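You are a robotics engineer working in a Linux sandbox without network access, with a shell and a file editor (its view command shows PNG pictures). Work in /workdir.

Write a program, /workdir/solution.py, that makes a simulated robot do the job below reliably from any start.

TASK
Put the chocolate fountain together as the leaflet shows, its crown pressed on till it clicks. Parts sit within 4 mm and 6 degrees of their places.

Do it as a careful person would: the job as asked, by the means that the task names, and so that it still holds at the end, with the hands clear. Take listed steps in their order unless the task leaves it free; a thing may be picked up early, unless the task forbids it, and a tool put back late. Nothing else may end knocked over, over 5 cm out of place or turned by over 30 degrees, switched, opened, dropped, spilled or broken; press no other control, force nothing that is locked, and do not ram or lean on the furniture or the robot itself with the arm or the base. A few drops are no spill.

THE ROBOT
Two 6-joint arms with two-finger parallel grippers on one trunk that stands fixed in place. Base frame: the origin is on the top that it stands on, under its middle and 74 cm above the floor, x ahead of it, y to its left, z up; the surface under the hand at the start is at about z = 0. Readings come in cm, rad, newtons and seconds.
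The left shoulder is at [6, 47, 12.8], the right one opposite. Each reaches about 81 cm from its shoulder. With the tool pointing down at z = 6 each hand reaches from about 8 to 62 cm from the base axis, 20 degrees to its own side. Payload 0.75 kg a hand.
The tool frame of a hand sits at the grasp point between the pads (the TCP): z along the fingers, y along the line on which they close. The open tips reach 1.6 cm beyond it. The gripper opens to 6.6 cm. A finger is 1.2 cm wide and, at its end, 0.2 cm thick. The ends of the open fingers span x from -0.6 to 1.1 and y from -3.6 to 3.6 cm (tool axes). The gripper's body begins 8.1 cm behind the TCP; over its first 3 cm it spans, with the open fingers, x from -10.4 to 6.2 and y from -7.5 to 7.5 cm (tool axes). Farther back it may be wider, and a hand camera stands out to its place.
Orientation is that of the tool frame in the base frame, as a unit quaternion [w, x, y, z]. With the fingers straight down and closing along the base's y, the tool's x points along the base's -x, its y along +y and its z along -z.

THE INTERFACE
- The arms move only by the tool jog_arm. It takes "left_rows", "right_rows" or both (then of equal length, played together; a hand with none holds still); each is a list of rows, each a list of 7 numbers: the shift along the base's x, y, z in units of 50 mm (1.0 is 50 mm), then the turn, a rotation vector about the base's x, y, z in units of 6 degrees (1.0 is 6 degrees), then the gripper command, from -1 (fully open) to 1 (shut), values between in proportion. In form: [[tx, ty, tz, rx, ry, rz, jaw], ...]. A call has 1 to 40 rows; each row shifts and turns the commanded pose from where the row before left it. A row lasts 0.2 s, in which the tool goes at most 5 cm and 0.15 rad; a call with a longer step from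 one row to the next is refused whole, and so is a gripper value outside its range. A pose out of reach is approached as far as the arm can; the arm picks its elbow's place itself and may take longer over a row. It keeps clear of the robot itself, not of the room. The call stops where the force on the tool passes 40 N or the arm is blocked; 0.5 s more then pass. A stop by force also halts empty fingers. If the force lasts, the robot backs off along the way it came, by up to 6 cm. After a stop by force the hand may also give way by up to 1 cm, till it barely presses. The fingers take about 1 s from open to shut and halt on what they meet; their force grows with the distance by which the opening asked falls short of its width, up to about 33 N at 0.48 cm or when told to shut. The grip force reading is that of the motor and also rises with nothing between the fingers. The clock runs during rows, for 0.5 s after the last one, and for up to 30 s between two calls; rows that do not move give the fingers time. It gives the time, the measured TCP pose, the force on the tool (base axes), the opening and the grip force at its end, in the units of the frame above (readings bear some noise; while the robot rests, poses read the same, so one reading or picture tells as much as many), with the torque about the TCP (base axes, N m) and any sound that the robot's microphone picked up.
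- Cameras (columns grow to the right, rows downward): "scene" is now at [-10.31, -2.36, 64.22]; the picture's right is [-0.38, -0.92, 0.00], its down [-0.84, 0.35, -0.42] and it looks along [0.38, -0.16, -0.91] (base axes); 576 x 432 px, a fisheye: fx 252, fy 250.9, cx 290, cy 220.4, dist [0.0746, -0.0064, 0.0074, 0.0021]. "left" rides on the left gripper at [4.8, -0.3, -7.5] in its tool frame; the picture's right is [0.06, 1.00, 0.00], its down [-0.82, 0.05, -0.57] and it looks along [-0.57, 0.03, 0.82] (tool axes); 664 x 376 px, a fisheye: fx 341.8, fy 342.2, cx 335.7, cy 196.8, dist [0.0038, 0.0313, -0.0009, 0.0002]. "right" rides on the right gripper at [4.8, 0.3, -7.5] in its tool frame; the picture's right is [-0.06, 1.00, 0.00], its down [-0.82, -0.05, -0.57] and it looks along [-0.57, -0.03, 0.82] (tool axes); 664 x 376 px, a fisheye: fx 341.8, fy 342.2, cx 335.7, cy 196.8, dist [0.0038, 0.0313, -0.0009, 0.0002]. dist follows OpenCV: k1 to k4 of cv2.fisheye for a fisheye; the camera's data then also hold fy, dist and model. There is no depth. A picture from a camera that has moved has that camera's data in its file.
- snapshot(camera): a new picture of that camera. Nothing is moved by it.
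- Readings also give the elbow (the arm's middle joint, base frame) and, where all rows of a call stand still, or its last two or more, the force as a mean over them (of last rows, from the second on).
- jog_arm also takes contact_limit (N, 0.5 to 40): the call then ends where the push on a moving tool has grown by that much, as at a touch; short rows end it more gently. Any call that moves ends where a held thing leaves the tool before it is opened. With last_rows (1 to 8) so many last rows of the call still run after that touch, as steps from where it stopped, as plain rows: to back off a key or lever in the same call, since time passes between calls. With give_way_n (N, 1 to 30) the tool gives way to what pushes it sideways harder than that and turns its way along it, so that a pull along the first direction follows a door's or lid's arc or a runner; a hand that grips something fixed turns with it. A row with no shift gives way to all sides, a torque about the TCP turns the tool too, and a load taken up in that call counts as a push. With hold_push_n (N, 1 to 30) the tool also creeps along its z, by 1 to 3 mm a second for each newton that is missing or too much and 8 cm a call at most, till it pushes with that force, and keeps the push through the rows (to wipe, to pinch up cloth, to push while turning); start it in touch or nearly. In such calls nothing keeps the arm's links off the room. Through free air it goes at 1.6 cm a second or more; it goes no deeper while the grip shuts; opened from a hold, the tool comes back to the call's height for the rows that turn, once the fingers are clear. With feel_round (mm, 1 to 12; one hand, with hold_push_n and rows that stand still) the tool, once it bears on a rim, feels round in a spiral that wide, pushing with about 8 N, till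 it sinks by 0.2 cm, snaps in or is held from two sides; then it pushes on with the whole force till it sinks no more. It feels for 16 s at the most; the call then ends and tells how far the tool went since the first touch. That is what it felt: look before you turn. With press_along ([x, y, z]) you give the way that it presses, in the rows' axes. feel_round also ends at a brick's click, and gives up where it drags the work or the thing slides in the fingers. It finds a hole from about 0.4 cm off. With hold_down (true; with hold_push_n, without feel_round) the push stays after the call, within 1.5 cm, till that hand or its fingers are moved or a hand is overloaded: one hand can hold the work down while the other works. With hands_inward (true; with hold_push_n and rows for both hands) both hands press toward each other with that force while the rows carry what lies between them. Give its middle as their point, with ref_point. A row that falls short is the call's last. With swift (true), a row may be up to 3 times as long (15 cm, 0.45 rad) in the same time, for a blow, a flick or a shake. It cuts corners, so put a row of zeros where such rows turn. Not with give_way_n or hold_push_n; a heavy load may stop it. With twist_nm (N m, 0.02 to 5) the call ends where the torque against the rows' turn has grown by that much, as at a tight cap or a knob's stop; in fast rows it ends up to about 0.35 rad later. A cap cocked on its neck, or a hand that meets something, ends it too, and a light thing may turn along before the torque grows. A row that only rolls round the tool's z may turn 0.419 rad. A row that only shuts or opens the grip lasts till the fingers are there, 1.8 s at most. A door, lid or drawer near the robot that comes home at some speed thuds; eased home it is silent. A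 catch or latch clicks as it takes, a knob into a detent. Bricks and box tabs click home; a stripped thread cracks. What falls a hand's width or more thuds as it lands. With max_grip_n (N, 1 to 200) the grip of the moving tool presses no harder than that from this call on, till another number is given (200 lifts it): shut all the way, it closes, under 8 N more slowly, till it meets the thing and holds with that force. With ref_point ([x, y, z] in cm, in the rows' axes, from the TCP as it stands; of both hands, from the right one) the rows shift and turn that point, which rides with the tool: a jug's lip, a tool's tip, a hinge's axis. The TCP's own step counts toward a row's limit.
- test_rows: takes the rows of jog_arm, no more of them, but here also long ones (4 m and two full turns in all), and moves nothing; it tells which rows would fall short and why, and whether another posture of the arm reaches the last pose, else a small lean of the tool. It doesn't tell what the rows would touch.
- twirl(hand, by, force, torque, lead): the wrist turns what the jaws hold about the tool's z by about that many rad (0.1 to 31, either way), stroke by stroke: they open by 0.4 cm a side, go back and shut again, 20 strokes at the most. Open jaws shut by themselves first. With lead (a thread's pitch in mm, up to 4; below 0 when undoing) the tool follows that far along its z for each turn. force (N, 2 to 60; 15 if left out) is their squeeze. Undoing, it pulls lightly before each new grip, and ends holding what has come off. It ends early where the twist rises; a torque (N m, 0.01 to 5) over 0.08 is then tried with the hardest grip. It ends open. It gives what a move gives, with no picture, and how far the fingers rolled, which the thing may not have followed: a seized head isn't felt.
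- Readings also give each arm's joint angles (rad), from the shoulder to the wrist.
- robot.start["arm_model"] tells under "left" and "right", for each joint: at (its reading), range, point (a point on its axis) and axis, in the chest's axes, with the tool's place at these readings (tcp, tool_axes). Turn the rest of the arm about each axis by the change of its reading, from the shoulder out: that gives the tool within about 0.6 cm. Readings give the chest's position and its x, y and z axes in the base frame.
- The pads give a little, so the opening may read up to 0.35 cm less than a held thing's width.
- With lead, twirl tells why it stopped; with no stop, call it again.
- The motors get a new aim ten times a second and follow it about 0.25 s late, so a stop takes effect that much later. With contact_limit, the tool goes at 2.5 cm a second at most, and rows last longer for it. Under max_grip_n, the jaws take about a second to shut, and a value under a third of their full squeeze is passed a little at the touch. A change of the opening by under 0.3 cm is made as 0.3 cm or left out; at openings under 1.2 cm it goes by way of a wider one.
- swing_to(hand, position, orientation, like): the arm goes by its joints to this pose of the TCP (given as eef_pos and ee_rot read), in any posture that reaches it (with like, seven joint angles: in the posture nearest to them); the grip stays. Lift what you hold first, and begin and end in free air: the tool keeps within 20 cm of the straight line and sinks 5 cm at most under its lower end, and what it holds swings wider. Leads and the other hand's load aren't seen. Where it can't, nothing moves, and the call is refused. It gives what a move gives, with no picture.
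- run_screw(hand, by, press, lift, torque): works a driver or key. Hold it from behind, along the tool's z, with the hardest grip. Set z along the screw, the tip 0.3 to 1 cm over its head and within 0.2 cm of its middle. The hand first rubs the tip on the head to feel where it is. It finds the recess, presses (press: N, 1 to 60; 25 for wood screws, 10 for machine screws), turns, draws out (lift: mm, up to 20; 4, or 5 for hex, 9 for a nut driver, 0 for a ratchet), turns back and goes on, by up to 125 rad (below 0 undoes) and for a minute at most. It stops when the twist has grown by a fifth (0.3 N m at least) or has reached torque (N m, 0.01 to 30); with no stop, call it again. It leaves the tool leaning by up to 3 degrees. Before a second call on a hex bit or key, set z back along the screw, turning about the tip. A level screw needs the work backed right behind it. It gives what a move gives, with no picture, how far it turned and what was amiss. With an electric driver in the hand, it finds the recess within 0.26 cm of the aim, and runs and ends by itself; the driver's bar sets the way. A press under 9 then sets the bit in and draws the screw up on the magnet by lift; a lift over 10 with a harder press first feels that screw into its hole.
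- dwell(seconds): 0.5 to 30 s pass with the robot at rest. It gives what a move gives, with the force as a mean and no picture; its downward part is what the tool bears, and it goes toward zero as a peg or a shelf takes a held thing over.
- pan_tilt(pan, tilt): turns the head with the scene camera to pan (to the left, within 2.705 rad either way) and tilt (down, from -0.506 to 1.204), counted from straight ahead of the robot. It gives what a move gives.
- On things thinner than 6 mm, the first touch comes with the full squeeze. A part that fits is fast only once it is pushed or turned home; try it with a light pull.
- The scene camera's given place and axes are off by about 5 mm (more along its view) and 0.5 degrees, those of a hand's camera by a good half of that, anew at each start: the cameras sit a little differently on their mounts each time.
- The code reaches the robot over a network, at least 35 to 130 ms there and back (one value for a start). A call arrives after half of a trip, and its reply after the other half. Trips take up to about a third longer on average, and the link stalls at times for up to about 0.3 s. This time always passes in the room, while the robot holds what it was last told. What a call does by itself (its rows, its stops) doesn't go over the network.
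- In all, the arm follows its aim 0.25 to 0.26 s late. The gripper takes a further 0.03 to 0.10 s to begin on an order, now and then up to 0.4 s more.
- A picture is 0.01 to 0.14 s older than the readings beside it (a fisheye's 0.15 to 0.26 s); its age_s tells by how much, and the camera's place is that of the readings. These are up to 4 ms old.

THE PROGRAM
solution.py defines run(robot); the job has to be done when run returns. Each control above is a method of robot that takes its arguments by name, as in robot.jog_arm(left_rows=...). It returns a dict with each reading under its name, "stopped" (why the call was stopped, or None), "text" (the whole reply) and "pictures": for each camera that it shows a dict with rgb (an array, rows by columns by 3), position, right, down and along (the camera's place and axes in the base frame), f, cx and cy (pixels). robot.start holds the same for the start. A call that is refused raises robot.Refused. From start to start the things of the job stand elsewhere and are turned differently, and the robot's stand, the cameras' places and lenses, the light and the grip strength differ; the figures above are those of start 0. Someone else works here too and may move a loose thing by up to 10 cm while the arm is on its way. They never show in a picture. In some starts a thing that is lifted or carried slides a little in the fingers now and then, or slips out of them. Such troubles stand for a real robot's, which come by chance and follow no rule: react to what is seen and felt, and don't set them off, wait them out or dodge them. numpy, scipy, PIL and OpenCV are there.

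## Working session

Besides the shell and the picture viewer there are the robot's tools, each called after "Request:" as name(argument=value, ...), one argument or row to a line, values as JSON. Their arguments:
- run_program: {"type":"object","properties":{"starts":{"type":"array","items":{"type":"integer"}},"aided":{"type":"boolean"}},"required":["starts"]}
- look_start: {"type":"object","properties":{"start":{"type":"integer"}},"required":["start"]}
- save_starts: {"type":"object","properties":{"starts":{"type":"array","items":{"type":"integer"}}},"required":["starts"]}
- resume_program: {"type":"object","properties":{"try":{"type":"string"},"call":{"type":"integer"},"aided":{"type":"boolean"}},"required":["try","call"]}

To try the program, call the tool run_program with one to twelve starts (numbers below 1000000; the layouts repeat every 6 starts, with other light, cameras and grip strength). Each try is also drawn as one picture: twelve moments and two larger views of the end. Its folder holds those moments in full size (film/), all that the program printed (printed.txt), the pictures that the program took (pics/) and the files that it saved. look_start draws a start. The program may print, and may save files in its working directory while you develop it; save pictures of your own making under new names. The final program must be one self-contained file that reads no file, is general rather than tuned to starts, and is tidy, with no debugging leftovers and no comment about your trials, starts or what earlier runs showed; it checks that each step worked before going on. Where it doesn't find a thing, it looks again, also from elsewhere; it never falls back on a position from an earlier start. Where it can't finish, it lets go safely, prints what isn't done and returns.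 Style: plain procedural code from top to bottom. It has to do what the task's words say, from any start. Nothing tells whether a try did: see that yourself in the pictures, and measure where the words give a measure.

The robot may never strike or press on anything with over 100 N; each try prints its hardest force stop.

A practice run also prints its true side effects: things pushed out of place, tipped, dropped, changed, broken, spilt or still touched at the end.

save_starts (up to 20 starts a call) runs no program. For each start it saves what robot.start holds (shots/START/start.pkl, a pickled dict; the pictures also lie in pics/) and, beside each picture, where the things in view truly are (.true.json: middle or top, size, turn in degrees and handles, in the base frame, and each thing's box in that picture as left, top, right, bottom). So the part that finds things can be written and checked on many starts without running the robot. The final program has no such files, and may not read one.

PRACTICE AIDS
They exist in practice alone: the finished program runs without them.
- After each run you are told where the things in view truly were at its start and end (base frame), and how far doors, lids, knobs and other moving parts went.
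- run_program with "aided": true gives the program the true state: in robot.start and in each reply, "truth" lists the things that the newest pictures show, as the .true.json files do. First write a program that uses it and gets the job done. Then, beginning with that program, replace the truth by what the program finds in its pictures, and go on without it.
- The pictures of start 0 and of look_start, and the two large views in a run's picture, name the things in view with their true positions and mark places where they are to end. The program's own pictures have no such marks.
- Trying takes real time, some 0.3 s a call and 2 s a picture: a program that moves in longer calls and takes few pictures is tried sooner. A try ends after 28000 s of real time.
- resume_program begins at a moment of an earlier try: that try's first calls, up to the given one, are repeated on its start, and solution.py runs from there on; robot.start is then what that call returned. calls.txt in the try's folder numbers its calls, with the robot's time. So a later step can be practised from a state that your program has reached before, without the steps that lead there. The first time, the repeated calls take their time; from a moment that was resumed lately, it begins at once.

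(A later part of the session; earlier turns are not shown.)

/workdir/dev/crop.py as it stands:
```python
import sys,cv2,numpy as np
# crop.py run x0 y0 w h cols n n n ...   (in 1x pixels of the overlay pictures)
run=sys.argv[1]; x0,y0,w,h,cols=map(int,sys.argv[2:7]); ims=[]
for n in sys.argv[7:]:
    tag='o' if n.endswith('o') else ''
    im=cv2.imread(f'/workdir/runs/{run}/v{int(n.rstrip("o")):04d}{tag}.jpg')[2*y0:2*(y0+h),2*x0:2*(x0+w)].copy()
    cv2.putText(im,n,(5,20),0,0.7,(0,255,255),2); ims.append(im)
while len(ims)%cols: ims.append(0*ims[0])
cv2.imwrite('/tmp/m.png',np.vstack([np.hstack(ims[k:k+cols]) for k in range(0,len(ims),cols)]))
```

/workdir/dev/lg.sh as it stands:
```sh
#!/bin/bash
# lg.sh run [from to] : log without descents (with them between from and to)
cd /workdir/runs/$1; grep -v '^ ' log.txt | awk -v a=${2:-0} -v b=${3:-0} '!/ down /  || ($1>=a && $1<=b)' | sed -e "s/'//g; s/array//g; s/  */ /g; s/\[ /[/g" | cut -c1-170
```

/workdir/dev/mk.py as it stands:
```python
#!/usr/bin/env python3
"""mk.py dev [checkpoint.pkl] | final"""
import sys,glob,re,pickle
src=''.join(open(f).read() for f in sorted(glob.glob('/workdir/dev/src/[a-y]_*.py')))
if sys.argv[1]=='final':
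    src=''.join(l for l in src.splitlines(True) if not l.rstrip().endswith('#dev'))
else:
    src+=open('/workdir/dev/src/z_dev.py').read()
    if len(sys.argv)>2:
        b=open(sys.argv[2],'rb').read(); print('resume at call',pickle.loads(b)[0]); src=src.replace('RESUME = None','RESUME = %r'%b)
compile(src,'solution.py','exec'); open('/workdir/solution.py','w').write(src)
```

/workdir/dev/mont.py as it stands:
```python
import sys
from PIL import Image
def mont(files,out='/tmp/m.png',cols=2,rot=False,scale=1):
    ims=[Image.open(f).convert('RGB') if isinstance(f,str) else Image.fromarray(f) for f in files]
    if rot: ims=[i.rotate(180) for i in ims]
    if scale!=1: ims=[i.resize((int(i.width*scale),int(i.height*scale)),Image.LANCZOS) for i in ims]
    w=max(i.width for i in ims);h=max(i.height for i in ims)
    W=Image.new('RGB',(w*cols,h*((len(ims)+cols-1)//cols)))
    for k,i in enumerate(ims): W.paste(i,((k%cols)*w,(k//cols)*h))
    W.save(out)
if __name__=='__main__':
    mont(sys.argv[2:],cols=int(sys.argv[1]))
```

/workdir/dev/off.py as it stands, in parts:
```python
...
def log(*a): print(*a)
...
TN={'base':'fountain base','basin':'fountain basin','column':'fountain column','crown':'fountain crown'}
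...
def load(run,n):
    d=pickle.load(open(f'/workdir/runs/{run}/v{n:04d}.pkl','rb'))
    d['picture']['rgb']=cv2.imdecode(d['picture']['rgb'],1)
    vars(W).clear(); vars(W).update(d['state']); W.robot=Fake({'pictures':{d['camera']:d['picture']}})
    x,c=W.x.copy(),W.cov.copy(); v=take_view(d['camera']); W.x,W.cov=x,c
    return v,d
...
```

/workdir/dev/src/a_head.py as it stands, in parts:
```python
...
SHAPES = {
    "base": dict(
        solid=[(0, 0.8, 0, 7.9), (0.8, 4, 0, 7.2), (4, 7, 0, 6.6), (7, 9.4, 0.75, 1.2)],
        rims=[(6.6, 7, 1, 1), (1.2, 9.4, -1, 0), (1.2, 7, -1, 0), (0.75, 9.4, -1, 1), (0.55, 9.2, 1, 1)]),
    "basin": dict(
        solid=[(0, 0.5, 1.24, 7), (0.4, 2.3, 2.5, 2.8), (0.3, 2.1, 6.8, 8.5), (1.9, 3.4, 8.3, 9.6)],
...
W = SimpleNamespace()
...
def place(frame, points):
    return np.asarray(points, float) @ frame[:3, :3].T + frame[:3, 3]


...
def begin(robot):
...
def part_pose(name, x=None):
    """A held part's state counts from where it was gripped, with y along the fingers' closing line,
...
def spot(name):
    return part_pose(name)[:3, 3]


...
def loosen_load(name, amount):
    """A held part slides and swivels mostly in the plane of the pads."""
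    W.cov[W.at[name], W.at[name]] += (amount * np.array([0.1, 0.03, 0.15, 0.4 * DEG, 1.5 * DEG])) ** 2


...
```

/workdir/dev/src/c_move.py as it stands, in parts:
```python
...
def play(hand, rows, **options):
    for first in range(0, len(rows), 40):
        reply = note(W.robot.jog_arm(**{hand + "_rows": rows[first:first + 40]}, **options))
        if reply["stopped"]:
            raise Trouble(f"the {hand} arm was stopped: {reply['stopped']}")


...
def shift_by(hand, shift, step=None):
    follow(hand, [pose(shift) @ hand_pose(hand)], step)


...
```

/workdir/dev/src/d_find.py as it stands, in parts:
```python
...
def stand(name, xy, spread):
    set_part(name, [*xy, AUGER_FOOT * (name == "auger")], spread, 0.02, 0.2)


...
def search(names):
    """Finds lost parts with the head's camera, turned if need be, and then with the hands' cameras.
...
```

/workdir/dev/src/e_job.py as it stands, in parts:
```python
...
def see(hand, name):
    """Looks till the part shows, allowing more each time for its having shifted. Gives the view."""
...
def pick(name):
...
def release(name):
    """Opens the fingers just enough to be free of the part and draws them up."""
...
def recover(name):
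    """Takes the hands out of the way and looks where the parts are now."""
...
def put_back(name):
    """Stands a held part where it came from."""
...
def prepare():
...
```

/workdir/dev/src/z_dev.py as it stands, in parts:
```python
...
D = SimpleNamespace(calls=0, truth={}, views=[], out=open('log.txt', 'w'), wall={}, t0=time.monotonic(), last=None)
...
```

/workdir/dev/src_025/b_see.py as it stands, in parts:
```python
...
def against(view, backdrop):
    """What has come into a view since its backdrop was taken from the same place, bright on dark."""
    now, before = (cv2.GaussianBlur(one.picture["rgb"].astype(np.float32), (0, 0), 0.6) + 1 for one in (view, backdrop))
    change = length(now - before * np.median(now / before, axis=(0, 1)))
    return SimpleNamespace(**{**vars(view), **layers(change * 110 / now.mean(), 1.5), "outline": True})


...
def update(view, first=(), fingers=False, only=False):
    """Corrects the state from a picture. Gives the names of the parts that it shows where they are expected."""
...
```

```bash
cd /workdir/dev; ./lg.sh 027_start13 150 260 | awk '$1>=135 && $1<=275'
```

```text
137 go left [32.64 27. 25.74] heading 232 lean 55 room 6.5 slack 0.33 keys 2 top 28 way room 3.3 margin 1.2 failed 0
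139 look left [auger, basin] auger d=[-0.21 0.01 -0. ] tilt 0.1/0 
146 look left [auger, basin] auger d=[-0.19 0.01 0. ] tilt 0.1/0 
150 gripped 0.86 25.0 (([-0.04, -0.01, 0.04]), ([0. , 0. , 0.01]))
152 look left [auger, basin] auger d=[-0.17 0.08 -0.03] tilt 1.4/1 base d=[-0.33 -0.07 0.02] tilt 0.1/0 
153 go right [22.67 -0.38 32.82] heading 145 lean 85 room 9.8 slack 0.47 keys 2 top 34 way room 8.9 margin 1.2 failed 0
155 look right [colum, basin] colum d=[-0.37 -0.11 -0.09] tilt 0.1/0 
157 go left [16.48 3.89 45.91] heading 248 lean 56 room 3.3 slack 0.29 keys 4 top 50 way room 1.4 margin 1.2 failed 0
158 down [-1.09 0.29 -1.39] [-1.59 1.13 -0.4 ] owed 0.00 F [3.3, -4.5, 5.5]
159 down [-0.02 -0.01 -1.25] [-0.3 0.43 0.09] owed 0.00 F [2.2, -5.5, 5.0]
160 down [-0. 0. -0.59] [-0.05 0.42 0.07] owed 0.07 F [3.3, -5.3, 4.1]
161 down [0.03 -0.03 -0.23] [-0.17 0.42 0.42] owed 0.09 F [2.9, -4.4, 4.3]
162 down [0.03 -0.03 -0.1 ] [-0.17 0.42 0.43] owed 0.08 F [2.3, -4.1, 5.5]
163 down [-0.02 0.03 0.02] [-0.14 0.37 0.18] owed 0.05 F [2.6, -5.0, 3.7]
164 look right [colum, basin] colum d=[-0.37 -0.08 -0.05] tilt 0.1/0 
164 look righto [auger] auger d=[-0.53 0. 0.08] tilt 0.5/1 base d=[-0.38 -0.15 -0.06] tilt 0.1/0 
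164 down [0.07 0.04 -0.36] [-0.48 0.08 0.1 ] owed 0.00 F [2.6, -5.0, 3.7]
165 down [0.07 0.05 -0.11] [-0.54 0.17 0.45] owed 0.02 F [2.7, -5.0, 4.3]
166 down [0.03 -0.06 0.02] [-0.46 0.04 0.45] owed 0.02 F [2.4, -5.1, 4.3]
166 down [0.03 -0.06 -0.58] [-0.46 0.04 0.45] owed 0.00 F [2.4, -5.1, 4.3]
167 down [0.01 -0.16 -0.14] [-0.41 0.06 0.02] owed 0.01 F [3.4, -4.0, 3.9]
168 down [-0.04 -0.06 0.05] [-0.34 0.05 -0.14] owed 0.00 F [4.0, -5.2, 3.7]
169 look right [colum, basin] colum d=[-0.33 -0.08 -0.06] tilt 0.1/0 
169 look righto [auger] auger d=[-0.64 0.07 0.07] tilt 0.6/1 base d=[-0.37 -0.14 -0.06] tilt 0.1/0 
169 down [0.04 -0.14 -0.91] [-0.5 -0.24 -0.18] owed 0.00 F [4.0, -5.2, 3.7]
170 down [0. -0.12 -0.53] [-0.52 -0.13 -0.3 ] owed 0.01 F [2.8, -4.4, 3.7]
171 down [-0.01 -0.19 -0.13] [-0.73 -0.08 -0.07] owed 0.01 F [3.5, -3.7, 4.2]
172 down [0.04 -0.03 0.06] [-0.47 -0.09 -0.15] owed 0.00 F [2.7, -3.6, 4.0]
172 down [0.04 -0.02 -1.09] [-0.47 -0.09 -0.15] owed 0.00 F [2.7, -3.6, 4.0]
173 down [0.09 -0.07 -0.68] [-0.58 -0.1 -0.01] owed 0.00 F [2.9, -4.4, 3.5]
174 down [0.14 -0.13 -0.29] [-0.54 -0.07 0.12] owed 0.00 F [4.5, -4.3, 3.0]
175 down [0.2 -0.23 -0.04] [-0.66 -0.08 0.24] owed 0.00 F [3.6, -3.5, 2.8]
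175 down [0.2 -0.22 -0.94] [-0.66 -0.08 0.24] owed 0.00 F [3.6, -3.5, 2.8]
176 down [0.16 -0.16 -0.21] [-0.58 -0.09 0.14] owed 0.01 F [1.9, -3.8, 2.2]
177 down [0.17 -0.09 0.17] [-0.53 -0.06 0.27] owed 0.00 F [3.6, -4.3, 3.7]
178 down [0.26 -0.11 0.41] [-0.54 -0.06 0.65] owed 0.00 F [1.3, -5.2, 2.7]
179 down [0.22 -0.15 0.42] [-0.53 -0.17 0.81] owed 0.00 F [-2.0, 1.9, -2.5]
180 down [0.19 -0.12 0.07] [-0.3 -0.08 1.09] owed 0.14 F [-3.4, 3.3, -4.0]
181 look right [colum, basin] colum d=[-0.3 -0.04 -0.04] tilt 0.1/0 
181 look righto [auger] auger d=[-0.55 0.12 0.06] tilt 0.3/1 base d=[-0.35 -0.11 -0.04] tilt 0.1/0 
181 down [0.16 -0.09 -0.87] [-0.2 -0.15 1.01] owed 0.00 F [-3.4, 3.3, -4.0]
182 down [-0.04 -0.02 -0.77] [-0.09 0.04 0.9 ] owed 0.30 F [1.3, -1.7, 2.8]
183 down [-0.02 -0.04 -0.29] [-0.25 -0.19 0.98] owed 0.11 F [1.8, -2.5, 2.6]
184 down [-0.09 -0.02 0.24] [-0.47 -0.48 0.39] owed 0.00 F [3.0, -3.2, 3.8]
185 down [-0.09 -0.03 0.24] [-0.47 -0.48 0.39] owed 0.00 F [3.4, -4.6, 3.2]
185 down [-0.09 -0.02 -0.91] [-0.47 -0.48 0.39] owed 0.00 F [3.4, -4.6, 3.2]
186 down [-0.08 -0.05 -0.9 ] [0.12 -0.16 0.19] owed 0.29 F [3.3, -2.5, 4.8]
187 down [-0.02 -0.02 -0.9 ] [0.34 -0.02 0.2 ] owed 0.59 F [3.1, -3.2, 6.8]
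188 down [0.04 0.03 -0.87] [0.73 0.05 0.16] owed 0.81 F [2.3, -2.3, 6.6]
189 down [0.12 0.07 -0.87] [1.12 0.12 0.11] owed 1.06 F [2.5, -1.7, 7.0]
190 caught 13.59
192 look right [colum, basin] colum d=[-0.3 -0.05 -0.04] tilt 0.1/0 
192 look righto [auger] auger d=[-0.57 0.08 0.09] tilt 0.7/1 base d=[-0.34 -0.1 -0.04] tilt 0.1/0 
192 down [0.27 -0.34 -1.16] [-0.73 0.07 0.19] owed 0.00 F [-1.6, 3.7, -4.5]
193 down [0.05 -0.13 -0.41] [-0.74 0.18 0.11] owed 0.09 F [1.7, -1.8, 4.0]
194 down [0.07 -0.07 -0.12] [-0.78 0.16 0.26] owed 0.06 F [1.6, -1.7, 2.5]
195 down [0.06 -0.01 0.08] [-0.73 0.07 0.32] owed 0.01 F [1.0, -2.7, 1.4]
196 look right [colum, basin] colum d=[-0.29 -0.04 -0.05] tilt 0.1/0 
196 look righto [auger] auger d=[-0.58 0.14 0.15] tilt 0.6/1 base d=[-0.33 -0.09 -0.04] tilt 0.1/0 
196 down [0.09 0.04 -0.88] [-0.6 -0.01 0.33] owed 0.00 F [1.0, -2.7, 1.4]
197 down [0.12 0.05 -0.4 ] [-0.81 -0.15 0.37] owed 0.00 F [2.2, -3.3, 2.4]
198 down [0.21 0.09 -0.07] [-0.72 -0.02 1.08] owed 0.00 F [2.2, -3.6, 2.9]
199 down [0.24 0.11 -0.07] [-0.62 -0.07 1.2 ] owed 0.03 F [0.9, -2.5, 2.8]
200 down [0.04 0.09 -0.1 ] [-0.47 -0.04 0.98] owed 0.10 F [0.0, -3.0, 2.3]
200 down [0.04 0.1 -1.25] [-0.47 -0.04 0.98] owed 0.00 F [0.0, -3.0, 2.3]
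201 down [0.05 0.04 -0.93] [-0.76 -0.17 1.19] owed 0.00 F [2.6, -4.2, 4.3]
202 down [0.06 0.13 -0.92] [-0.25 -0.09 1.05] owed 0.30 F [2.2, -3.8, 5.2]
203 down [0.09 0.11 -0.91] [0.02 -0.04 1.1 ] owed 0.58 F [1.0, -3.5, 6.4]
204 down [0.12 0.15 -0.9 ] [0.2 -0.04 1.18] owed 0.82 F [1.9, -3.5, 6.9]
205 down [0.14 0.18 -0.89] [0.46 -0.06 1.09] owed 1.07 F [2.3, -2.2, 8.1]
206 caught 13.71
208 look right [colum, basin] colum d=[-0.35 -0.08 -0.06] tilt 0.1/0 
208 look righto [auger] auger d=[-0.68 0.1 0.01] tilt 0.6/2 base d=[-0.39 -0.13 -0.05] tilt 0.1/0 
208 down [-0.09 0.03 -1.2 ] [-0.58 0.14 1.43] owed 0.00 F [-2.7, 3.8, -4.5]
209 down [-0.2 0.32 -0.93] [-0.38 -0.43 0.46] owed 0.00 F [2.7, -4.8, 3.2]
210 down [-0.14 0.05 -0.2 ] [-0.7 -0.59 0.27] owed 0.01 F [2.4, -5.1, 3.0]
211 down [-0.09 -0.12 -0.25] [-0.1 -0.47 -0.48] owed 0.01 F [3.4, -4.4, 3.1]
212 down [-0.18 0. -0.08] [0. -0.42 -0.86] owed 0.02 F [3.6, -4.5, 3.5]
213 down [-0.17 0. -0.08] [0. -0.42 -0.86] owed 0.06 F [3.1, -2.8, 3.1]
214 look right [colum, basin] colum d=[-0.34 -0.09 -0.08] tilt 0.1/0 
214 look righto [auger] auger d=[-0.61 0.03 0.09] tilt 0.3/1 base d=[-0.38 -0.13 -0.06] tilt 0.1/0 
214 down [-0.19 -0.04 -1.05] [-0.13 -0.28 -0.84] owed 0.00 F [3.1, -2.8, 3.1]
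215 down [0.01 0.04 -0.59] [-0.12 -0.27 -0.79] owed 0.00 F [2.9, -4.1, 4.0]
216 down [-0.09 -0.04 -0.15] [-0.31 0.03 -0.8 ] owed 0.00 F [3.0, -4.4, 2.4]
217 down [-0.05 0.02 -0.03] [-0.3 0.03 -0.79] owed 0.02 F [2.9, -4.1, 3.7]
217 down [-0.05 0.03 -1.18] [-0.3 0.03 -0.79] owed 0.00 F [2.9, -4.1, 3.7]
218 down [0.04 0.02 -0.96] [0.06 0.15 -0.76] owed 0.04 F [3.6, -4.2, 4.5]
219 down [0.09 -0.01 -0.93] [0.32 0.32 -0.66] owed 0.31 F [3.6, -3.5, 4.8]
220 down [0.13 0.09 -0.93] [0.76 0.3 -0.67] owed 0.61 F [2.3, -3.1, 5.8]
221 down [0.13 0.13 -0.92] [0.97 0.36 -0.8 ] owed 0.86 F [2.7, -1.6, 4.7]
222 down [0.16 0.28 -0.92] [1.4 0.39 -0.9 ] owed 1.10 F [1.6, -2.3, 7.3]
223 caught 13.77
225 look right [colum, basin] colum d=[-0.34 -0.08 -0.03] tilt 0.1/0 
225 look righto [auger] auger d=[-0.68 0.13 0.06] tilt 0.5/2 base d=[-0.37 -0.12 -0.01] tilt 0.1/0 
225 down [0.18 -0.04 -1.31] [-0.16 0.49 -0.38] owed 0.00 F [-1.3, 4.4, -4.5]
226 down [0.27 0.01 -0.38] [-0.49 0.35 0.16] owed 0.06 F [1.6, -3.4, 3.2]
227 down [0.1 0. 0.04] [-0.49 0.23 0.37] owed 0.00 F [2.0, -3.1, 2.6]
228 look right [colum, basin] colum d=[-0.33 -0.08 -0.04] tilt 0.1/0 
228 look righto [auger] auger d=[-0.66 0.14 0.01] tilt 0.4/2 base d=[-0.37 -0.11 -0.02] tilt 0.1/0 
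228 down [0.11 0.03 -0.92] [-0.36 0.2 0.36] owed 0.00 F [2.0, -3.1, 2.6]
229 down [-0. 0.04 -0.58] [-0.37 0.2 0.4 ] owed 0.03 F [1.8, -3.3, 2.9]
230 down [-0.06 0.01 -0.02] [-0.53 0.07 -0.03] owed 0.00 F [2.8, -4.0, 3.5]
230 down [-0.06 0.03 -1.17] [-0.53 0.07 -0.03] owed 0.00 F [2.8, -4.0, 3.5]
231 down [-0.06 0.04 -0.93] [-0.36 0.11 -0.22] owed 0.03 F [3.2, -3.9, 3.1]
232 down [-0.04 0.03 -0.91] [0.02 0.29 -0.22] owed 0.31 F [2.7, -4.4, 4.7]
233 down [-0.04 0.13 -0.91] [0.38 0.4 -0.21] owed 0.61 F [2.9, -3.2, 5.8]
234 down [-0.03 0.26 -0.91] [0.81 0.5 -0.17] owed 0.87 F [3.4, -1.7, 6.6]
235 down [-0.01 0.43 -0.9 ] [1.17 0.42 -0.14] owed 1.10 F [1.8, -1.6, 7.8]
236 caught 13.72
238 look right [colum, basin] colum d=[-0.35 -0.06 -0.06] tilt 0.1/0 
238 look righto [auger] auger d=[-0.69 0.12 -0.01] tilt 1.6/2 base d=[-0.4 -0.08 -0.04] tilt 0.1/0 
238 TROUBLE the auger doesnt go in
240 go left [24. 40. 25.] heading 240 lean 57 room 6.9 slack 0.15 keys 2 top 46 way room 2.4 margin 1.2 failed 1
242 go right [24. -50. 33.] heading 180 lean 0 room 21.0 slack 0.22 keys 2 top 33 way room 8.6 margin 1.2 failed 0
245 look scene [basin, large, mediu, small, crown] 
246 go right [21.33 -2.12 32.68] heading 130 lean 85 room 9.8 slack 0.49 keys 2 top 34 way room 9.6 margin 1.2 failed 1
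248 look right [colum, basin] colum d=[-0.42 -0.06 0.03] tilt 0.0/0 
250 go left [16.53 4.11 46.05] heading 248 lean 58 room 5.6 slack 0.30 keys 2 top 46 way room 2.4 margin 1.2 failed 0
251 down [-0.48 -0.31 -0.76] [-1.04 0.47 -0.11] owed 0.00 F [-1.2, 3.8, -5.0]
252 down [-0.44 0.13 -0.68] [-0.52 0.07 -0.47] owed 0.00 F [2.1, -3.8, 3.6]
253 down [-0.1 0.02 0.05] [-0.82 -0.18 -0.49] owed 0.00 F [3.0, -4.4, 3.8]
254 down [0.11 0.12 -0.01] [-0.03 0.13 0.26] owed 0.00 F [3.1, -4.3, 4.2]
255 look right [colum, basin] colum d=[-0.42 -0.03 -0.01] tilt 0.1/0 
255 look righto [auger] auger d=[-0.6 0.16 0.01] tilt 1.1/2 base d=[-0.44 -0.06 -0. ] tilt 0.2/0 
255 down [0.01 -0.15 -0.55] [-0.98 0.47 0.24] owed 0.00 F [3.1, -4.3, 4.2]
256 down [0.37 -0.05 -0.48] [-0.44 -0.16 0.22] owed 0.00 F [2.6, -4.7, 3.6]
257 down [0.07 -0.13 -0.02] [-0.62 -0.09 0.33] owed 0.00 F [1.1, -5.1, 4.1]
257 down [0.06 -0.13 -0.62] [-0.62 -0.09 0.33] owed 0.00 F [1.1, -5.1, 4.1]
258 down [0.02 -0.04 -0.16] [-0.55 -0.11 0.2 ] owed 0.02 F [3.4, -4.8, 3.4]
259 down [0.05 0.04 -0.09] [-0.5 -0.19 0.24] owed 0.10 F [2.6, -4.0, 3.6]
260 look right [colum, basin] colum d=[-0.39 -0.07 -0.03] tilt 0.1/0 
260 look righto [auger] auger d=[-0.61 0.18 0.07] tilt 0.6/2 base d=[-0.43 -0.08 -0.03] tilt 0.2/0 
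260 down [0.06 -0.05 -1.07] [-0.58 -0.21 0.22] owed 0.00 F [2.6, -4.0, 3.6]
268 look right [colum, basin] colum d=[-0.38 -0.09 -0.04] tilt 0.1/0 
268 look righto [auger] auger d=[-0.63 0.11 0.05] tilt 0.2/2 base d=[-0.44 -0.11 -0.04] tilt 0.2/0 
```

```bash
cd /workdir/dev; python3 - <<'E'
exec(open('off.py').read())
v,d=load('027_start13',169); print(d['truth'].get('auger')); print(d['truth'].keys())
import os
for run in sorted(os.listdir('/workdir/runs')):
    if run<'024': continue
    out=[]
    for l in open(f'/workdir/runs/{run}/log.txt'):
        if 'look right' in l and 'colum d=' in l: c=np.array(re.search(r'colum d=\[(.*?)\]',l).group(1).split(),float)
        if 'look righto' in l and 'auger d=' in l:
            a=np.array(re.search(r'auger d=\[(.*?)\]',l).group(1).split(),float); out.append('%s %s %s'%(l.split()[0],(a-c)[:2],re.search(r'tilt (\S+)',l).group(1)))
    print(run,' | '.join(out[:5]))
E
```

```text
{'name': 'auger', 'centre': [16.9, 3.3, 34.3], 'size': [2.4, 2.4, 18.4], 'yaw': -56.0, 'tilt': 1, 'foot_top_z': [25.1, 43.5]}
dict_keys(['fountain base', 'fountain basin', 'fountain column', 'auger', 'large tier', 'medium tier', 'small tier', 'fountain crown', 'leaflet', 'auger holder'])
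024_start2 
024_start4 186 [-0.03  0.05] 0.2/0 | 191 [-0.09  0.07] 0.2/0
025_start0 
025_start2 164 [-0.16  0.13] 0.1/1 | 168 [-0.27  0.08] 0.4/1
025_start3 148 [-0.07  0.18] 0.2/0 | 154 [-0.09  0.07] 0.1/0
025_start5 161 [-0.12  0.12] 0.3/0 | 165 [-0.17  0.05] 0.4/0
026_start11 171 [-0.25  0.12] 1.2/1 | 176 [-0.31  0.15] 0.3/1
026_start6 208 [0.04 0.04] 0.3/1 | 212 [-0.08  0.03] 0.6/1 | 253 [-0.07  0.06] 0.9/1 | 257 [-0.09  0.07] 0.8/0
026_start7 163 [-0.08  0.07] 0.9/1 | 170 [-0.13  0.06] 0.2/0
026_start9 179 [ 0.05 -0.02] 0.9/1 | 184 [ 0.04 -0.01] 0.1/1
027_start10 186 [-0.05 -0.01] 0.2/0 | 190 [-0.06 -0.07] 0.1/0 | 201 [-0.12 -0.05] 0.2/0
027_start12 172 [ 0.09 -0.04] 0.7/1 | 177 [ 0.08 -0.04] 0.9/1 | 190 [-0.05  0.05] 1.5/2
027_start13 164 [-0.16  0.08] 0.5/1 | 169 [-0.31  0.15] 0.6/1 | 181 [-0.25  0.16] 0.3/1 | 192 [-0.27  0.13] 0.7/1 | 196 [-0.29  0.18] 0.6/1
027_start14 218 [-0.18  0.14] 0.6/1 | 222 [-0.27  0.21] 0.8/1 | 233 [-0.23  0.14] 0.7/1 | 247 [-0.25  0.2 ] 0.3/1 | 253 [-0.25  0.2 ] 0.2/2
027_start15 164 [-0.08  0.15] 0.7/1 | 170 [-0.08  0.21] 0.1/0 | 182 [-0.13  0.18] 0.9/1
027_start8 183 [-0.09  0.12] 0.9/1 | 189 [-0.12  0.04] 0.1/0 | 201 [-0.15  0.12] 0.3/0
```

```bash
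cd /workdir/dev; python3 crop.py 027_start13 182 40 300 300 3 152 155 169 169o 181 181o
```

```text
(no output)
```

View /tmp/m.png

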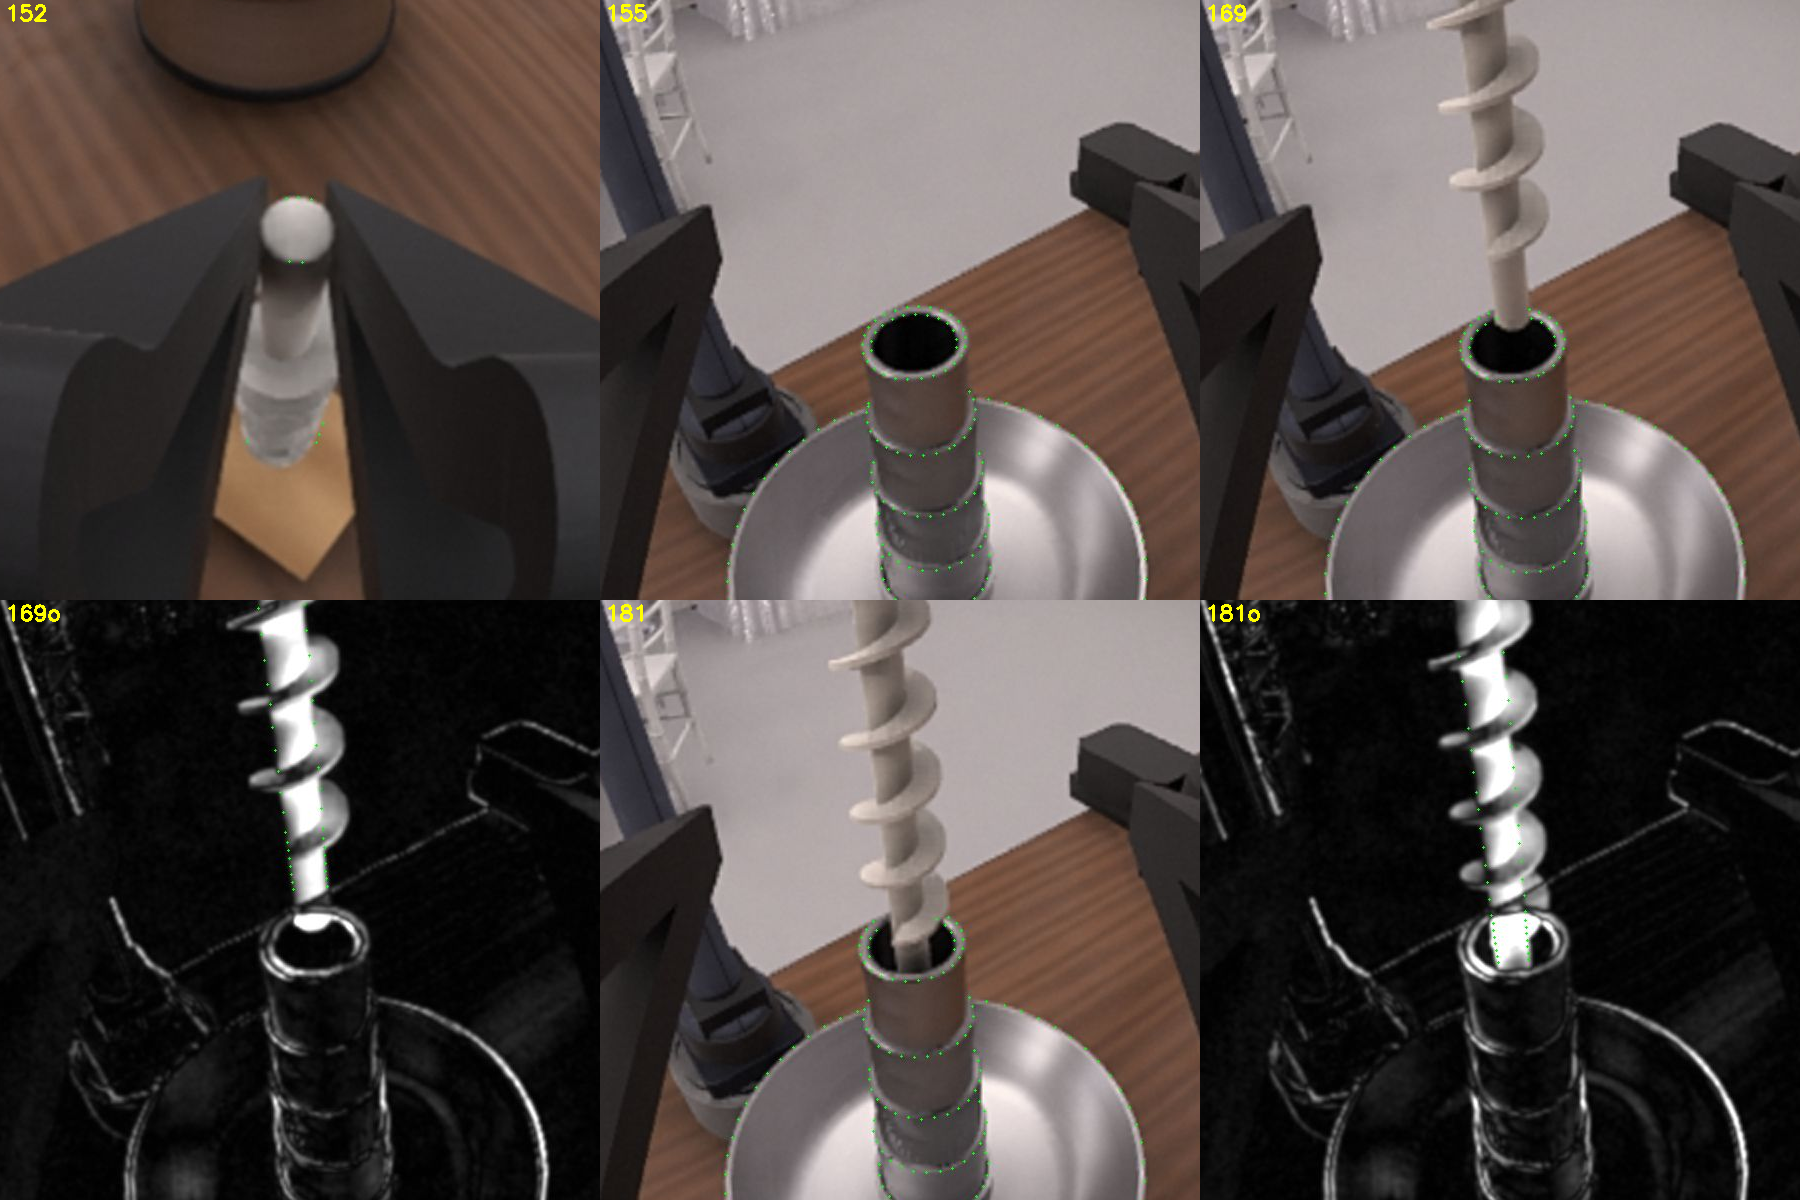

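```bash
cd /workdir/dev; cat > t21.py <<'E'
exec(open('off.py').read())
def err(d,name):
    o=d['truth'].get(TN.get(name,name)); return place(part_pose(name),[0,0,SHAPES[name]['solid'][-1][1]/2])-o['centre']
for run,b,ns in [('027_start13',155,[164,169,181]),('027_start14',209,[218,222,233]),('026_start11',None,[171,176]),('027_start12',None,[172,177])]:
    L=open(f'/workdir/runs/{run}/log.txt').read().splitlines()
    b=[int(l.split()[0]) for l in L if 'look right [' in l and 'colum d=' in l][0]
    back,_=load(run,b)
    for n in ns:
        v,d=load(run,n)
        e0=err(d,'auger')-err(d,'column'); update(v,['column']); e1=err(d,'auger')-err(d,'column'); x1=W.x.copy()
        update(against(v,back),['auger'],only=True); e2=err(d,'auger')-err(d,'column')
        print(run,n,e0,e1,e2,'dstate',(W.x-x1)[W.at['auger']]*[1,1,1,57,57],'sd',np.sqrt(np.diag(W.cov))[W.at['auger']]*[1,1,1,57,57], 'play',(W.x-x1)[W.at['left','play']]*57)
E
python3 t21.py
```

```text
027_start13 164 [-0.    0.14  0.22] [-0.    0.12  0.18] [-0.19  0.07  0.13] dstate [ 0.05 -0.   -0.04 -0.36  0.16] sd [0.1  0.03 0.2  1.06 0.27] play [-0.09  0.02  0.   -0.02 -0.   -0.01]
027_start13 169 [-0.25  0.09  0.13] [-0.27  0.11  0.13] [-0.31  0.15  0.13] dstate [-0.01 -0.    0.01 -0.33  0.02] sd [0.1  0.04 0.21 1.03 0.28] play [ 0.01 -0.    0.   -0.    0.01 -0.01]
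027_start13 181 [-0.25  0.18  0.11] [-0.28  0.14  0.09] [-0.25  0.16  0.1 ] dstate [-0.02 -0.    0.01 -0.06 -0.15] sd [0.1  0.04 0.21 1.   0.25] play [ 0.05 -0.01  0.    0.01  0.01 -0.  ]
027_start14 218 [-0.11  0.12  0.07] [-0.13  0.14  0.06] [-0.2   0.13  0.04] dstate [ 0.02 -0.   -0.01 -0.11  0.13] sd [0.1  0.03 0.19 1.02 0.27] play [-0.03  0.01  0.   -0.01 -0.   -0.  ]
027_start14 222 [-0.2   0.19  0.07] [-0.2   0.19  0.06] [-0.28  0.2   0.04] dstate [ 0.02 -0.   -0.01 -0.14  0.33] sd [0.1  0.04 0.2  1.   0.26] play [-0.06  0.01  0.   -0.01  0.   -0.  ]
027_start14 233 [-0.24  0.15  0.07] [-0.22  0.13  0.07] [-0.22  0.14  0.08] dstate [-0.01 -0.    0.   -0.25 -0.16] sd [0.1  0.04 0.21 0.98 0.26] play [ 0.05 -0.    0.    0.   -0.   -0.01]
026_start11 171 [-0.23  0.04  0.16] [-0.23  0.05  0.18] [-0.27  0.11  0.15] dstate [ 0.03 -0.   -0.01 -0.05  0.75] sd [0.1  0.03 0.19 0.63 0.24] play [-0.05  0.01  0.01 -0.01  0.   -0.01]
026_start11 176 [-0.28  0.15  0.57] [-0.29  0.16  0.57] [-0.31  0.15  0.58] dstate [-0.   -0.    0.   -0.03 -0.08] sd [0.1  0.04 0.2  0.64 0.23] play [-0.01 -0.    0.   -0.    0.   -0.  ]
027_start12 172 [0.23 0.03 0.  ] [0.22 0.03 0.  ] [ 0.07 -0.03 -0.01] dstate [ 0.03 -0.   -0.02 -0.15 -0.27] sd [0.1  0.03 0.19 0.6  0.26] play [-0.07  0.    0.   -0.01  0.01 -0.  ]
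027_start12 177 [ 0.13 -0.07  0.05] [ 0.11 -0.05  0.04] [ 0.07 -0.04  0.04] dstate [ 0.01 -0.   -0.   -0.05  0.11] sd [0.1  0.04 0.2  0.61 0.28] play [-0.03  0.    0.   -0.    0.   -0.  ]
```

```bash
cd /workdir/dev; python3 - <<'E'
exec(open('off.py').read())
import os
for run in sorted(os.listdir('/workdir/runs')):
    if run<'025': continue
    L=open(f'/workdir/runs/{run}/log.txt').read().splitlines()
    out=[]
    for i,l in enumerate(L):
        if ' gripped ' in l and ' look ' in L[i+1]:
            n=int(L[i+1].split()[0]); v,d=load(run,n); name=list(W.held)[0]; update(v,[name])
            out.append('%s %s'%(name[:3],np.round(W.x[W.at[name]]*[1,1,1,57,57],1)[[0,2,4]]))
    print(run, L[[i for i,l in enumerate(L) if ' gripped ' in l][0]].split()[3],' '.join(out))
E
python3 - <<'E'
s=open('/workdir/dev/mk.py').read()
s=s.replace("compile(src","import os\nif os.environ.get('EXP'): src+=open(os.environ['EXP']).read()\ncompile(src"); open('/workdir/dev/mk.py','w').write(s)
E
cat > exp1.py <<'E'

def _run(robot):
    begin(robot); prepare()
    name = 'basin'; W.hand = hand = 'left'
    for trial in range(4):
        try:
            W.tried = []; pick(name)
            for k in range(6):
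                shift_by(hand, [0, 0, 16]); log('up', W.read['t'], W.read['left_opening'], W.read['left_finger_force'], W.read['left_contact_force'])
                shift_by(hand, [0, 0, -16]); loosen_load(name, 1); see(hand, name)
                log('state', W.read['t'], W.x[W.at[name]] * [1, 1, 1, 57, 57], W.read['left_opening'])
            put_back(name)
            if trial: return
        except Trouble as t:
            log('TROUBLE', t); last = spot(name); release(name); stand(name, last[:2], 2); W.known.remove(name); recover(name)
E
EXP=exp1.py ./mk.py dev /workdir/runs/027_start14/check_basin.pkl
```

```text
025_start0 32.7 bas [ 0.   0.  -0.2]
025_start2 32.7 bas [-0.  -0.1 -0.2] col [ 0.  -0.1  0.1] aug [-0.  -0.1  0.5] lar [-0.   0.  -0.3] med [-0.   0.  -0.1] sma [ 0. -0. -0.] cro [-0.  -0.  -0.3]
025_start3 33.1 bas [-0.  -0.  -0.2] col [ 0.  -0.1  0. ] aug [ 0.  -0.   0.1]
025_start5 23.8 bas [-0.1 -0.1 -0.1] col [-0.   0.  -0.3] aug [ 0.  -0.   0.1]
026_start11 32.1 bas [-0.1 -0.  -0. ] col [ 0.  -0.1  0.2] aug [-0.  -0.  -0.2] lar [-0.  0. -0.] med [-0.   0.  -0.8] sma [-0.   0.  -0.3] cro [ 0.  -0.  -0.6]
026_start6 32.5 bas [-0.   0.  -0.2] col [0. 0. 0.] aug [ 0.  -0.1  0.6] lar [-0.  0.  0.] med [ 0.  -0.  -0.1] sma [-0.   0.1  3.1] cro [ 0.   0.  -0.3]
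026_start7 32.7 bas [ 0. -0.  0.] col [ 0.  -0.1  0. ] aug [ 0.  -0.1  0.2] lar [0.  0.  0.2] med [ 0.   0.1 -0.7] sma [-0.   0.  -0.3] cro [-0.  -0.1 -0.6] cro [ 0.1 -0.  -0.4]
026_start9 32.1 bas [ 0.   0.  -0.3] col [ 0.1 -0.   0.1] aug [ 0.  -0.1  0.2] lar [-0.   0.1  0.2] med [ 0.  -0.   0.1] sma [ 0.  -0.  -0.2] cro [ 0.1 -0.  -0.7]
027_start10 33.2 bas [-0.1 -0.  -0.2] col [ 0. -0. -0.] aug [ 0.  -0.1  0.3] lar [-0.1  0.   0.1] med [ 0. -0.  0.] sma [-0.   0.   5.1] cro [-0.  -0.  -0.3]
027_start12 32.6 bas [ 0.  -0.  -0.3] col [-0.   0.1  0.2] aug [-0.  -0.   0.2] lar [-0.   0.1 -0. ] med [-0.   0.  -0.1] sma [0.  0.1 7.1] sma [-0.   0.  -0.4] cro [ 0.1  0.  -0.3]
027_start13 24.7 bas [ 0. -0. -0.] col [ 0.  -0.2  0.2] aug [ 0.  -0.   0.5]
027_start14 21.2 bas [ 0.  -0.  -0.2] bas [ 0.  -0.  -0.2] bas [-0.1 -0.3 -0.8] col [ 0.  -0.1  0. ] aug [ 0.  -0.   0.3] lar [-0.  -0.  -0.1] med [0.  0.  0.1] sma [-0.  -0.  -0.8] cro [ 0.  -0.   0.1]
027_start15 21.7 bas [-0.  -0.  -0.1] col [ 0.  -0.   0.2] aug [ 0.1 -0.  -0. ] lar [-0.   0.1  0.1] med [-0.  -0.  -0.1] sma [ 0.  -0.  -0.6] cro [-0.  -0.  -0.1]
027_start8 32.5 bas [-0. -0. -0.] col [ 0.  -0.1  0.1] aug [ 0.1 -0.  -0. ] lar [-0.  -0.  -0.2] med [ 0.   0.  -0.3] sma [ 0. -0.  0.] cro [ 0.  -0.  -0.3]
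resume at call 36
```

Request:
resume_program(
  try="027_start14",
  call=36,
  aided=true,
)

```text
start 14: the program ran to its end; ended at 191 s after 141 calls; force stops 0; side effects: ft basin was dropped, not set down; picture: runs/028_start14/film.png
truly, at the start (base frame, cm): fountain base middle [14.9, 3.6, 4.7], turned -94.0 degrees; fountain basin middle [7.4, 26.1, 1.7], turned -74.0 degrees; fountain column middle [25.2, 20.0, 8.3], turned -78.0 degrees; auger middle [25.0, 29.9, 9.8], turned -94.0 degrees; large tier middle [19.0, -31.3, 2.3], turned -92.0 degrees; medium tier middle [-0.4, -15.1, 2.1], turned -84.0 degrees; small tier middle [1.3, -28.4, 1.9], turned -108.0 degrees; fountain crown middle [13.3, -14.9, 1.4], turned -110.0 degrees; leaflet middle [44.0, -19.6, 13.3], turned -97.0 degrees; auger holder middle [25.0, 29.9, 1.4], turned -94.0 degrees
truly, at the end (base frame, cm): fountain base middle [14.9, 3.6, 4.7], turned -94.0 degrees; fountain basin middle [6.7, 26.8, 1.7], turned -73.0 degrees; fountain column middle [25.2, 20.0, 8.3], turned -78.0 degrees; auger middle [25.0, 29.9, 9.8], turned -94.0 degrees; large tier middle [19.0, -31.3, 2.3], turned -92.0 degrees; medium tier middle [-0.4, -15.1, 2.1], turned -84.0 degrees; small tier middle [1.3, -28.4, 1.9], turned -108.0 degrees; fountain crown middle [13.3, -14.9, 1.4], turned -110.0 degrees; auger holder middle [25.0, 29.9, 1.4], turned -94.0 degrees; leaflet middle [44.0, -19.6, 13.3], turned -97.0 degrees; taper candle middle [19.9, -84.0, 7.0], turned -90.0 degrees
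```

```bash
cd /workdir/dev; ./lg.sh 028_start14 | grep -v -E 'look scene|found|test_rows'
```

```text
40 go left [7.55 26.04 9.5 ] heading 216 lean 25 room 3.4 slack 0.20 keys 4 top 20 way room 3.5 margin 1.2 failed 1
42 look left [basin, base] basin d=[-0.24 -0.34 0.01] tilt 0.2/0 
47 look left [basin] basin d=[-0.25 -0.37 0.01] tilt 0.2/0 
53 gripped 5.53 21.0 (([0. , -0.03, 0.06]), ([0. , -0. , 0.01]))
55 look left [basin] basin d=[-0.17 -0.34 -0.03] tilt 1.3/1 base d=[-0.39 -0.35 0.01] tilt 0.1/0 
56 !! jog_arm stopped in row 8 (left hand): the held thing left the tool; the commanded pose is now the measured one [heard: thud, stopped in row 8 (left hand): the held 
56 at [8.18, 26.05, 21.87] [24.95, -49.31, 33.7] 0.71 6.6 t 67.8
56 TROUBLE the left arm was stopped: stopped in row 8 (left hand): the held thing left the tool; the commanded pose is now the measured one
59 go left [24. 50. 33.] heading 180 lean 0 room 20.7 slack 0.22 keys 2 top 33 way room 13.7 margin 1.2 failed 0
71 go left [7.57 26.4 9.49] heading 200 lean 25 room 1.1 slack 0.21 keys 4 top 33 way room 1.3 margin 1.2 failed 7
73 look left [basin] basin d=[-0.16 -0.33 0.01] tilt 0.1/0 
78 look left [basin] basin d=[-0.16 -0.34 0.01] tilt 0.1/0 
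83 gripped 5.5 21.0 (([0.12, -0.01, 0.28]), ([0. , 0.01, -0.01]))
85 look left [basin] basin d=[-0.2 -0.41 -0. ] tilt 0.2/0 base d=[-0.41 -0.35 0.01] tilt 0.1/0 
86 !! jog_arm stopped in row 8 (left hand): the held thing left the tool; the commanded pose is now the measured one [heard: thud, stopped in row 8 (left hand): the held 
86 at [8.09, 26.66, 21.56] [24.97, -49.31, 33.67] 0.0 6.6 t 96.6
86 TROUBLE the left arm was stopped: stopped in row 8 (left hand): the held thing left the tool; the commanded pose is now the measured one
89 go left [24. 50. 33.] heading 180 lean 0 room 20.7 slack 0.21 keys 2 top 33 way room 13.9 margin 1.2 failed 0
101 go left [7.51 26.72 9.49] heading 200 lean 25 room 1.2 slack 0.22 keys 4 top 33 way room 1.3 margin 1.2 failed 7
103 look left [basin] basin d=[-0.18 -0.4 0. ] tilt 0.1/0 
110 look left [basin] basin d=[-0.19 -0.41 0. ] tilt 0.0/0 
115 gripped 5.45 21.0 (([0.11, -0.14, 0.1 ]), ([0. , 0. , -0.01]))
116 !! jog_arm stopped in row 7 (left hand): the held thing left the tool; the commanded pose is now the measured one [stopped in row 7 (left hand): the held thing left t
116 at [7.45, 27.76, 5.88] [24.97, -49.31, 33.67] 4.45 6.6 t 124.3
116 TROUBLE the left arm was stopped: stopped in row 7 (left hand): the held thing left the tool; the commanded pose is now the measured one
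119 go left [24. 50. 33.] heading 180 lean 0 room 20.7 slack 0.22 keys 4 top 33 way room 2.4 margin 1.2 failed 0
133 go left [6.72 26.13 9.4 ] heading 136 lean 35 room 3.0 slack 0.02 keys 2 top 33 way room 1.4 margin 1.2 failed 6
135 look left [basin] basin d=[-0.26 -0.42 -0. ] tilt 0.1/0 
140 look left [basin] basin d=[-0.3 -0.41 -0. ] tilt 0.1/0 
145 gripped 5.5 21.1 (([0.08, -0.13, 0.03]), ([0.01, 0.01, -0. ]))
147 look left [basin] basin d=[-0.12 -0.6 0.11] tilt 12.0/24 base d=[-0.42 -0.34 0.01] tilt 0.1/0 
148 up 152.4 5.44 19.6 [0.4, -0.3, -5.8]
150 look left [basin] basin d=[-0.24 -0.47 0.19] tilt 18.6/19 base d=[-0.42 -0.34 0.01] tilt 0.1/0 
150 state 154.6 [0.12 -0.04 -0.24 0.09 18.34] 5.42
151 up 157.2 5.42 19.5 [0.8, 0.3, -5.6]
153 look left [basin] basin d=[-0.21 -0.43 0.02] tilt 28.0/26 base d=[-0.42 -0.34 0.01] tilt 0.1/0 
153 state 159.4 [0.09 -0.05 -0.47 -0.23 27.82] 5.42
154 up 161.9 5.42 20.0 [0.2, 0.4, -5.0]
156 look left [basin] basin d=[-0.26 -0.34 -0.1 ] tilt 26.7/27 base d=[-0.42 -0.34 0.01] tilt 0.1/0 
156 state 164.1 [0.14 -0.05 -0.55 0.28 26.39] 5.42
157 up 166.7 5.42 19.7 [-0.2, -1.1, -5.3]
159 look left [basin] basin d=[-0.26 -0.44 -0.08] tilt 26.5/26 base d=[-0.42 -0.34 0.01] tilt 0.1/0 
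159 state 168.9 [0.13 -0.05 -0.56 0.3 26.36] 5.42
160 up 171.5 5.42 19.8 [-0.4, 0.2, -5.9]
162 look left [basin] basin d=[-0.31 -0.42 -0.12] tilt 26.3/26 base d=[-0.42 -0.34 0.01] tilt 0.1/0 
162 state 173.6 [0.13 -0.05 -0.57 0.33 26.3 ] 5.42
163 up 176.2 5.42 20.2 [-0.9, -0.5, -5.0]
165 look left [basin] basin d=[-0.27 -0.39 -0.08] tilt 26.4/26 base d=[-0.42 -0.34 0.01] tilt 0.1/0 
165 state 178.4 [0.13 -0.05 -0.57 0.35 26.13] 5.42
167 go left [6.95 25.82 7.62] heading 140 lean 61 room 1.3 slack 0.13 keys 2 top 8 way room 1.7 margin 1.2 failed 1
```

```bash
cd /workdir/dev; cat > exp2.py <<'E'

def set_jaw(hand, jaw):
    W.jaw[hand] = float(jaw)
    play(hand, [[0, 0, 0, 0, 0, 0, W.jaw[hand]]] * 2, max_grip_n=D.grip)
def _run(robot):
    begin(robot); prepare()
    name = 'basin'; W.hand = hand = 'left'
    for D.grip in (20, 14, 10):
        try:
            W.tried = []; pick(name)
            for k in range(3):
                shift_by(hand, [0, 0, 16]); log('up', W.read['t'], W.read['left_opening'], W.read['left_finger_force'], W.read['left_contact_force'])
                shift_by(hand, [0, 0, -16]); loosen_load(name, 1); see(hand, name)
                log('state', W.read['t'], W.x[W.at[name]] * [1, 1, 1, 57, 57], W.read['left_opening'])
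            put_back(name)
        except Trouble as t:
            log('TROUBLE', t); last = spot(name); release(name); stand(name, last[:2], 2); W.known.remove(name); recover(name)
E
EXP=exp2.py ./mk.py dev /workdir/runs/027_start8/check_basin.pkl
```

```text
resume at call 38
```

Request:
resume_program(
  try="027_start8",
  call=36,
  aided=true,
)

```text
start 8: the program ran to its end; ended at 160 s after 104 calls; force stops 0; side effects: none; picture: runs/029_start8/film.png
truly, at the start (base frame, cm): fountain base middle [14.9, 3.6, 4.7], turned -94.0 degrees; fountain basin middle [7.4, 26.1, 1.7], turned -74.0 degrees; fountain column middle [25.2, 20.0, 8.3], turned -78.0 degrees; auger middle [25.0, 29.9, 9.8], turned -94.0 degrees; large tier middle [19.0, -31.3, 2.3], turned -92.0 degrees; medium tier middle [-0.4, -15.1, 2.1], turned -84.0 degrees; small tier middle [1.3, -28.4, 1.9], turned -108.0 degrees; fountain crown middle [13.3, -14.9, 1.4], turned -110.0 degrees; leaflet middle [44.1, -19.5, 13.3], turned -97.0 degrees; auger holder middle [25.0, 29.9, 1.4], turned -94.0 degrees
truly, at the end (base frame, cm): fountain base middle [14.9, 3.6, 4.7], turned -94.0 degrees; fountain basin middle [2.5, 25.1, 1.7], turned -59.0 degrees; fountain column middle [25.2, 20.0, 8.3], turned -78.0 degrees; auger middle [25.0, 29.9, 9.8], turned -94.0 degrees; large tier middle [19.0, -31.3, 2.3], turned -92.0 degrees; medium tier middle [-0.4, -15.1, 2.1], turned -84.0 degrees; small tier middle [1.3, -28.4, 1.9], turned -108.0 degrees; fountain crown middle [13.3, -14.9, 1.4], turned -110.0 degrees; auger holder middle [25.0, 29.9, 1.4], turned -94.0 degrees; leaflet middle [44.1, -19.5, 13.3], turned -97.0 degrees; taper candle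 middle [19.9, -84.0, 7.0], turned -90.0 degrees
```

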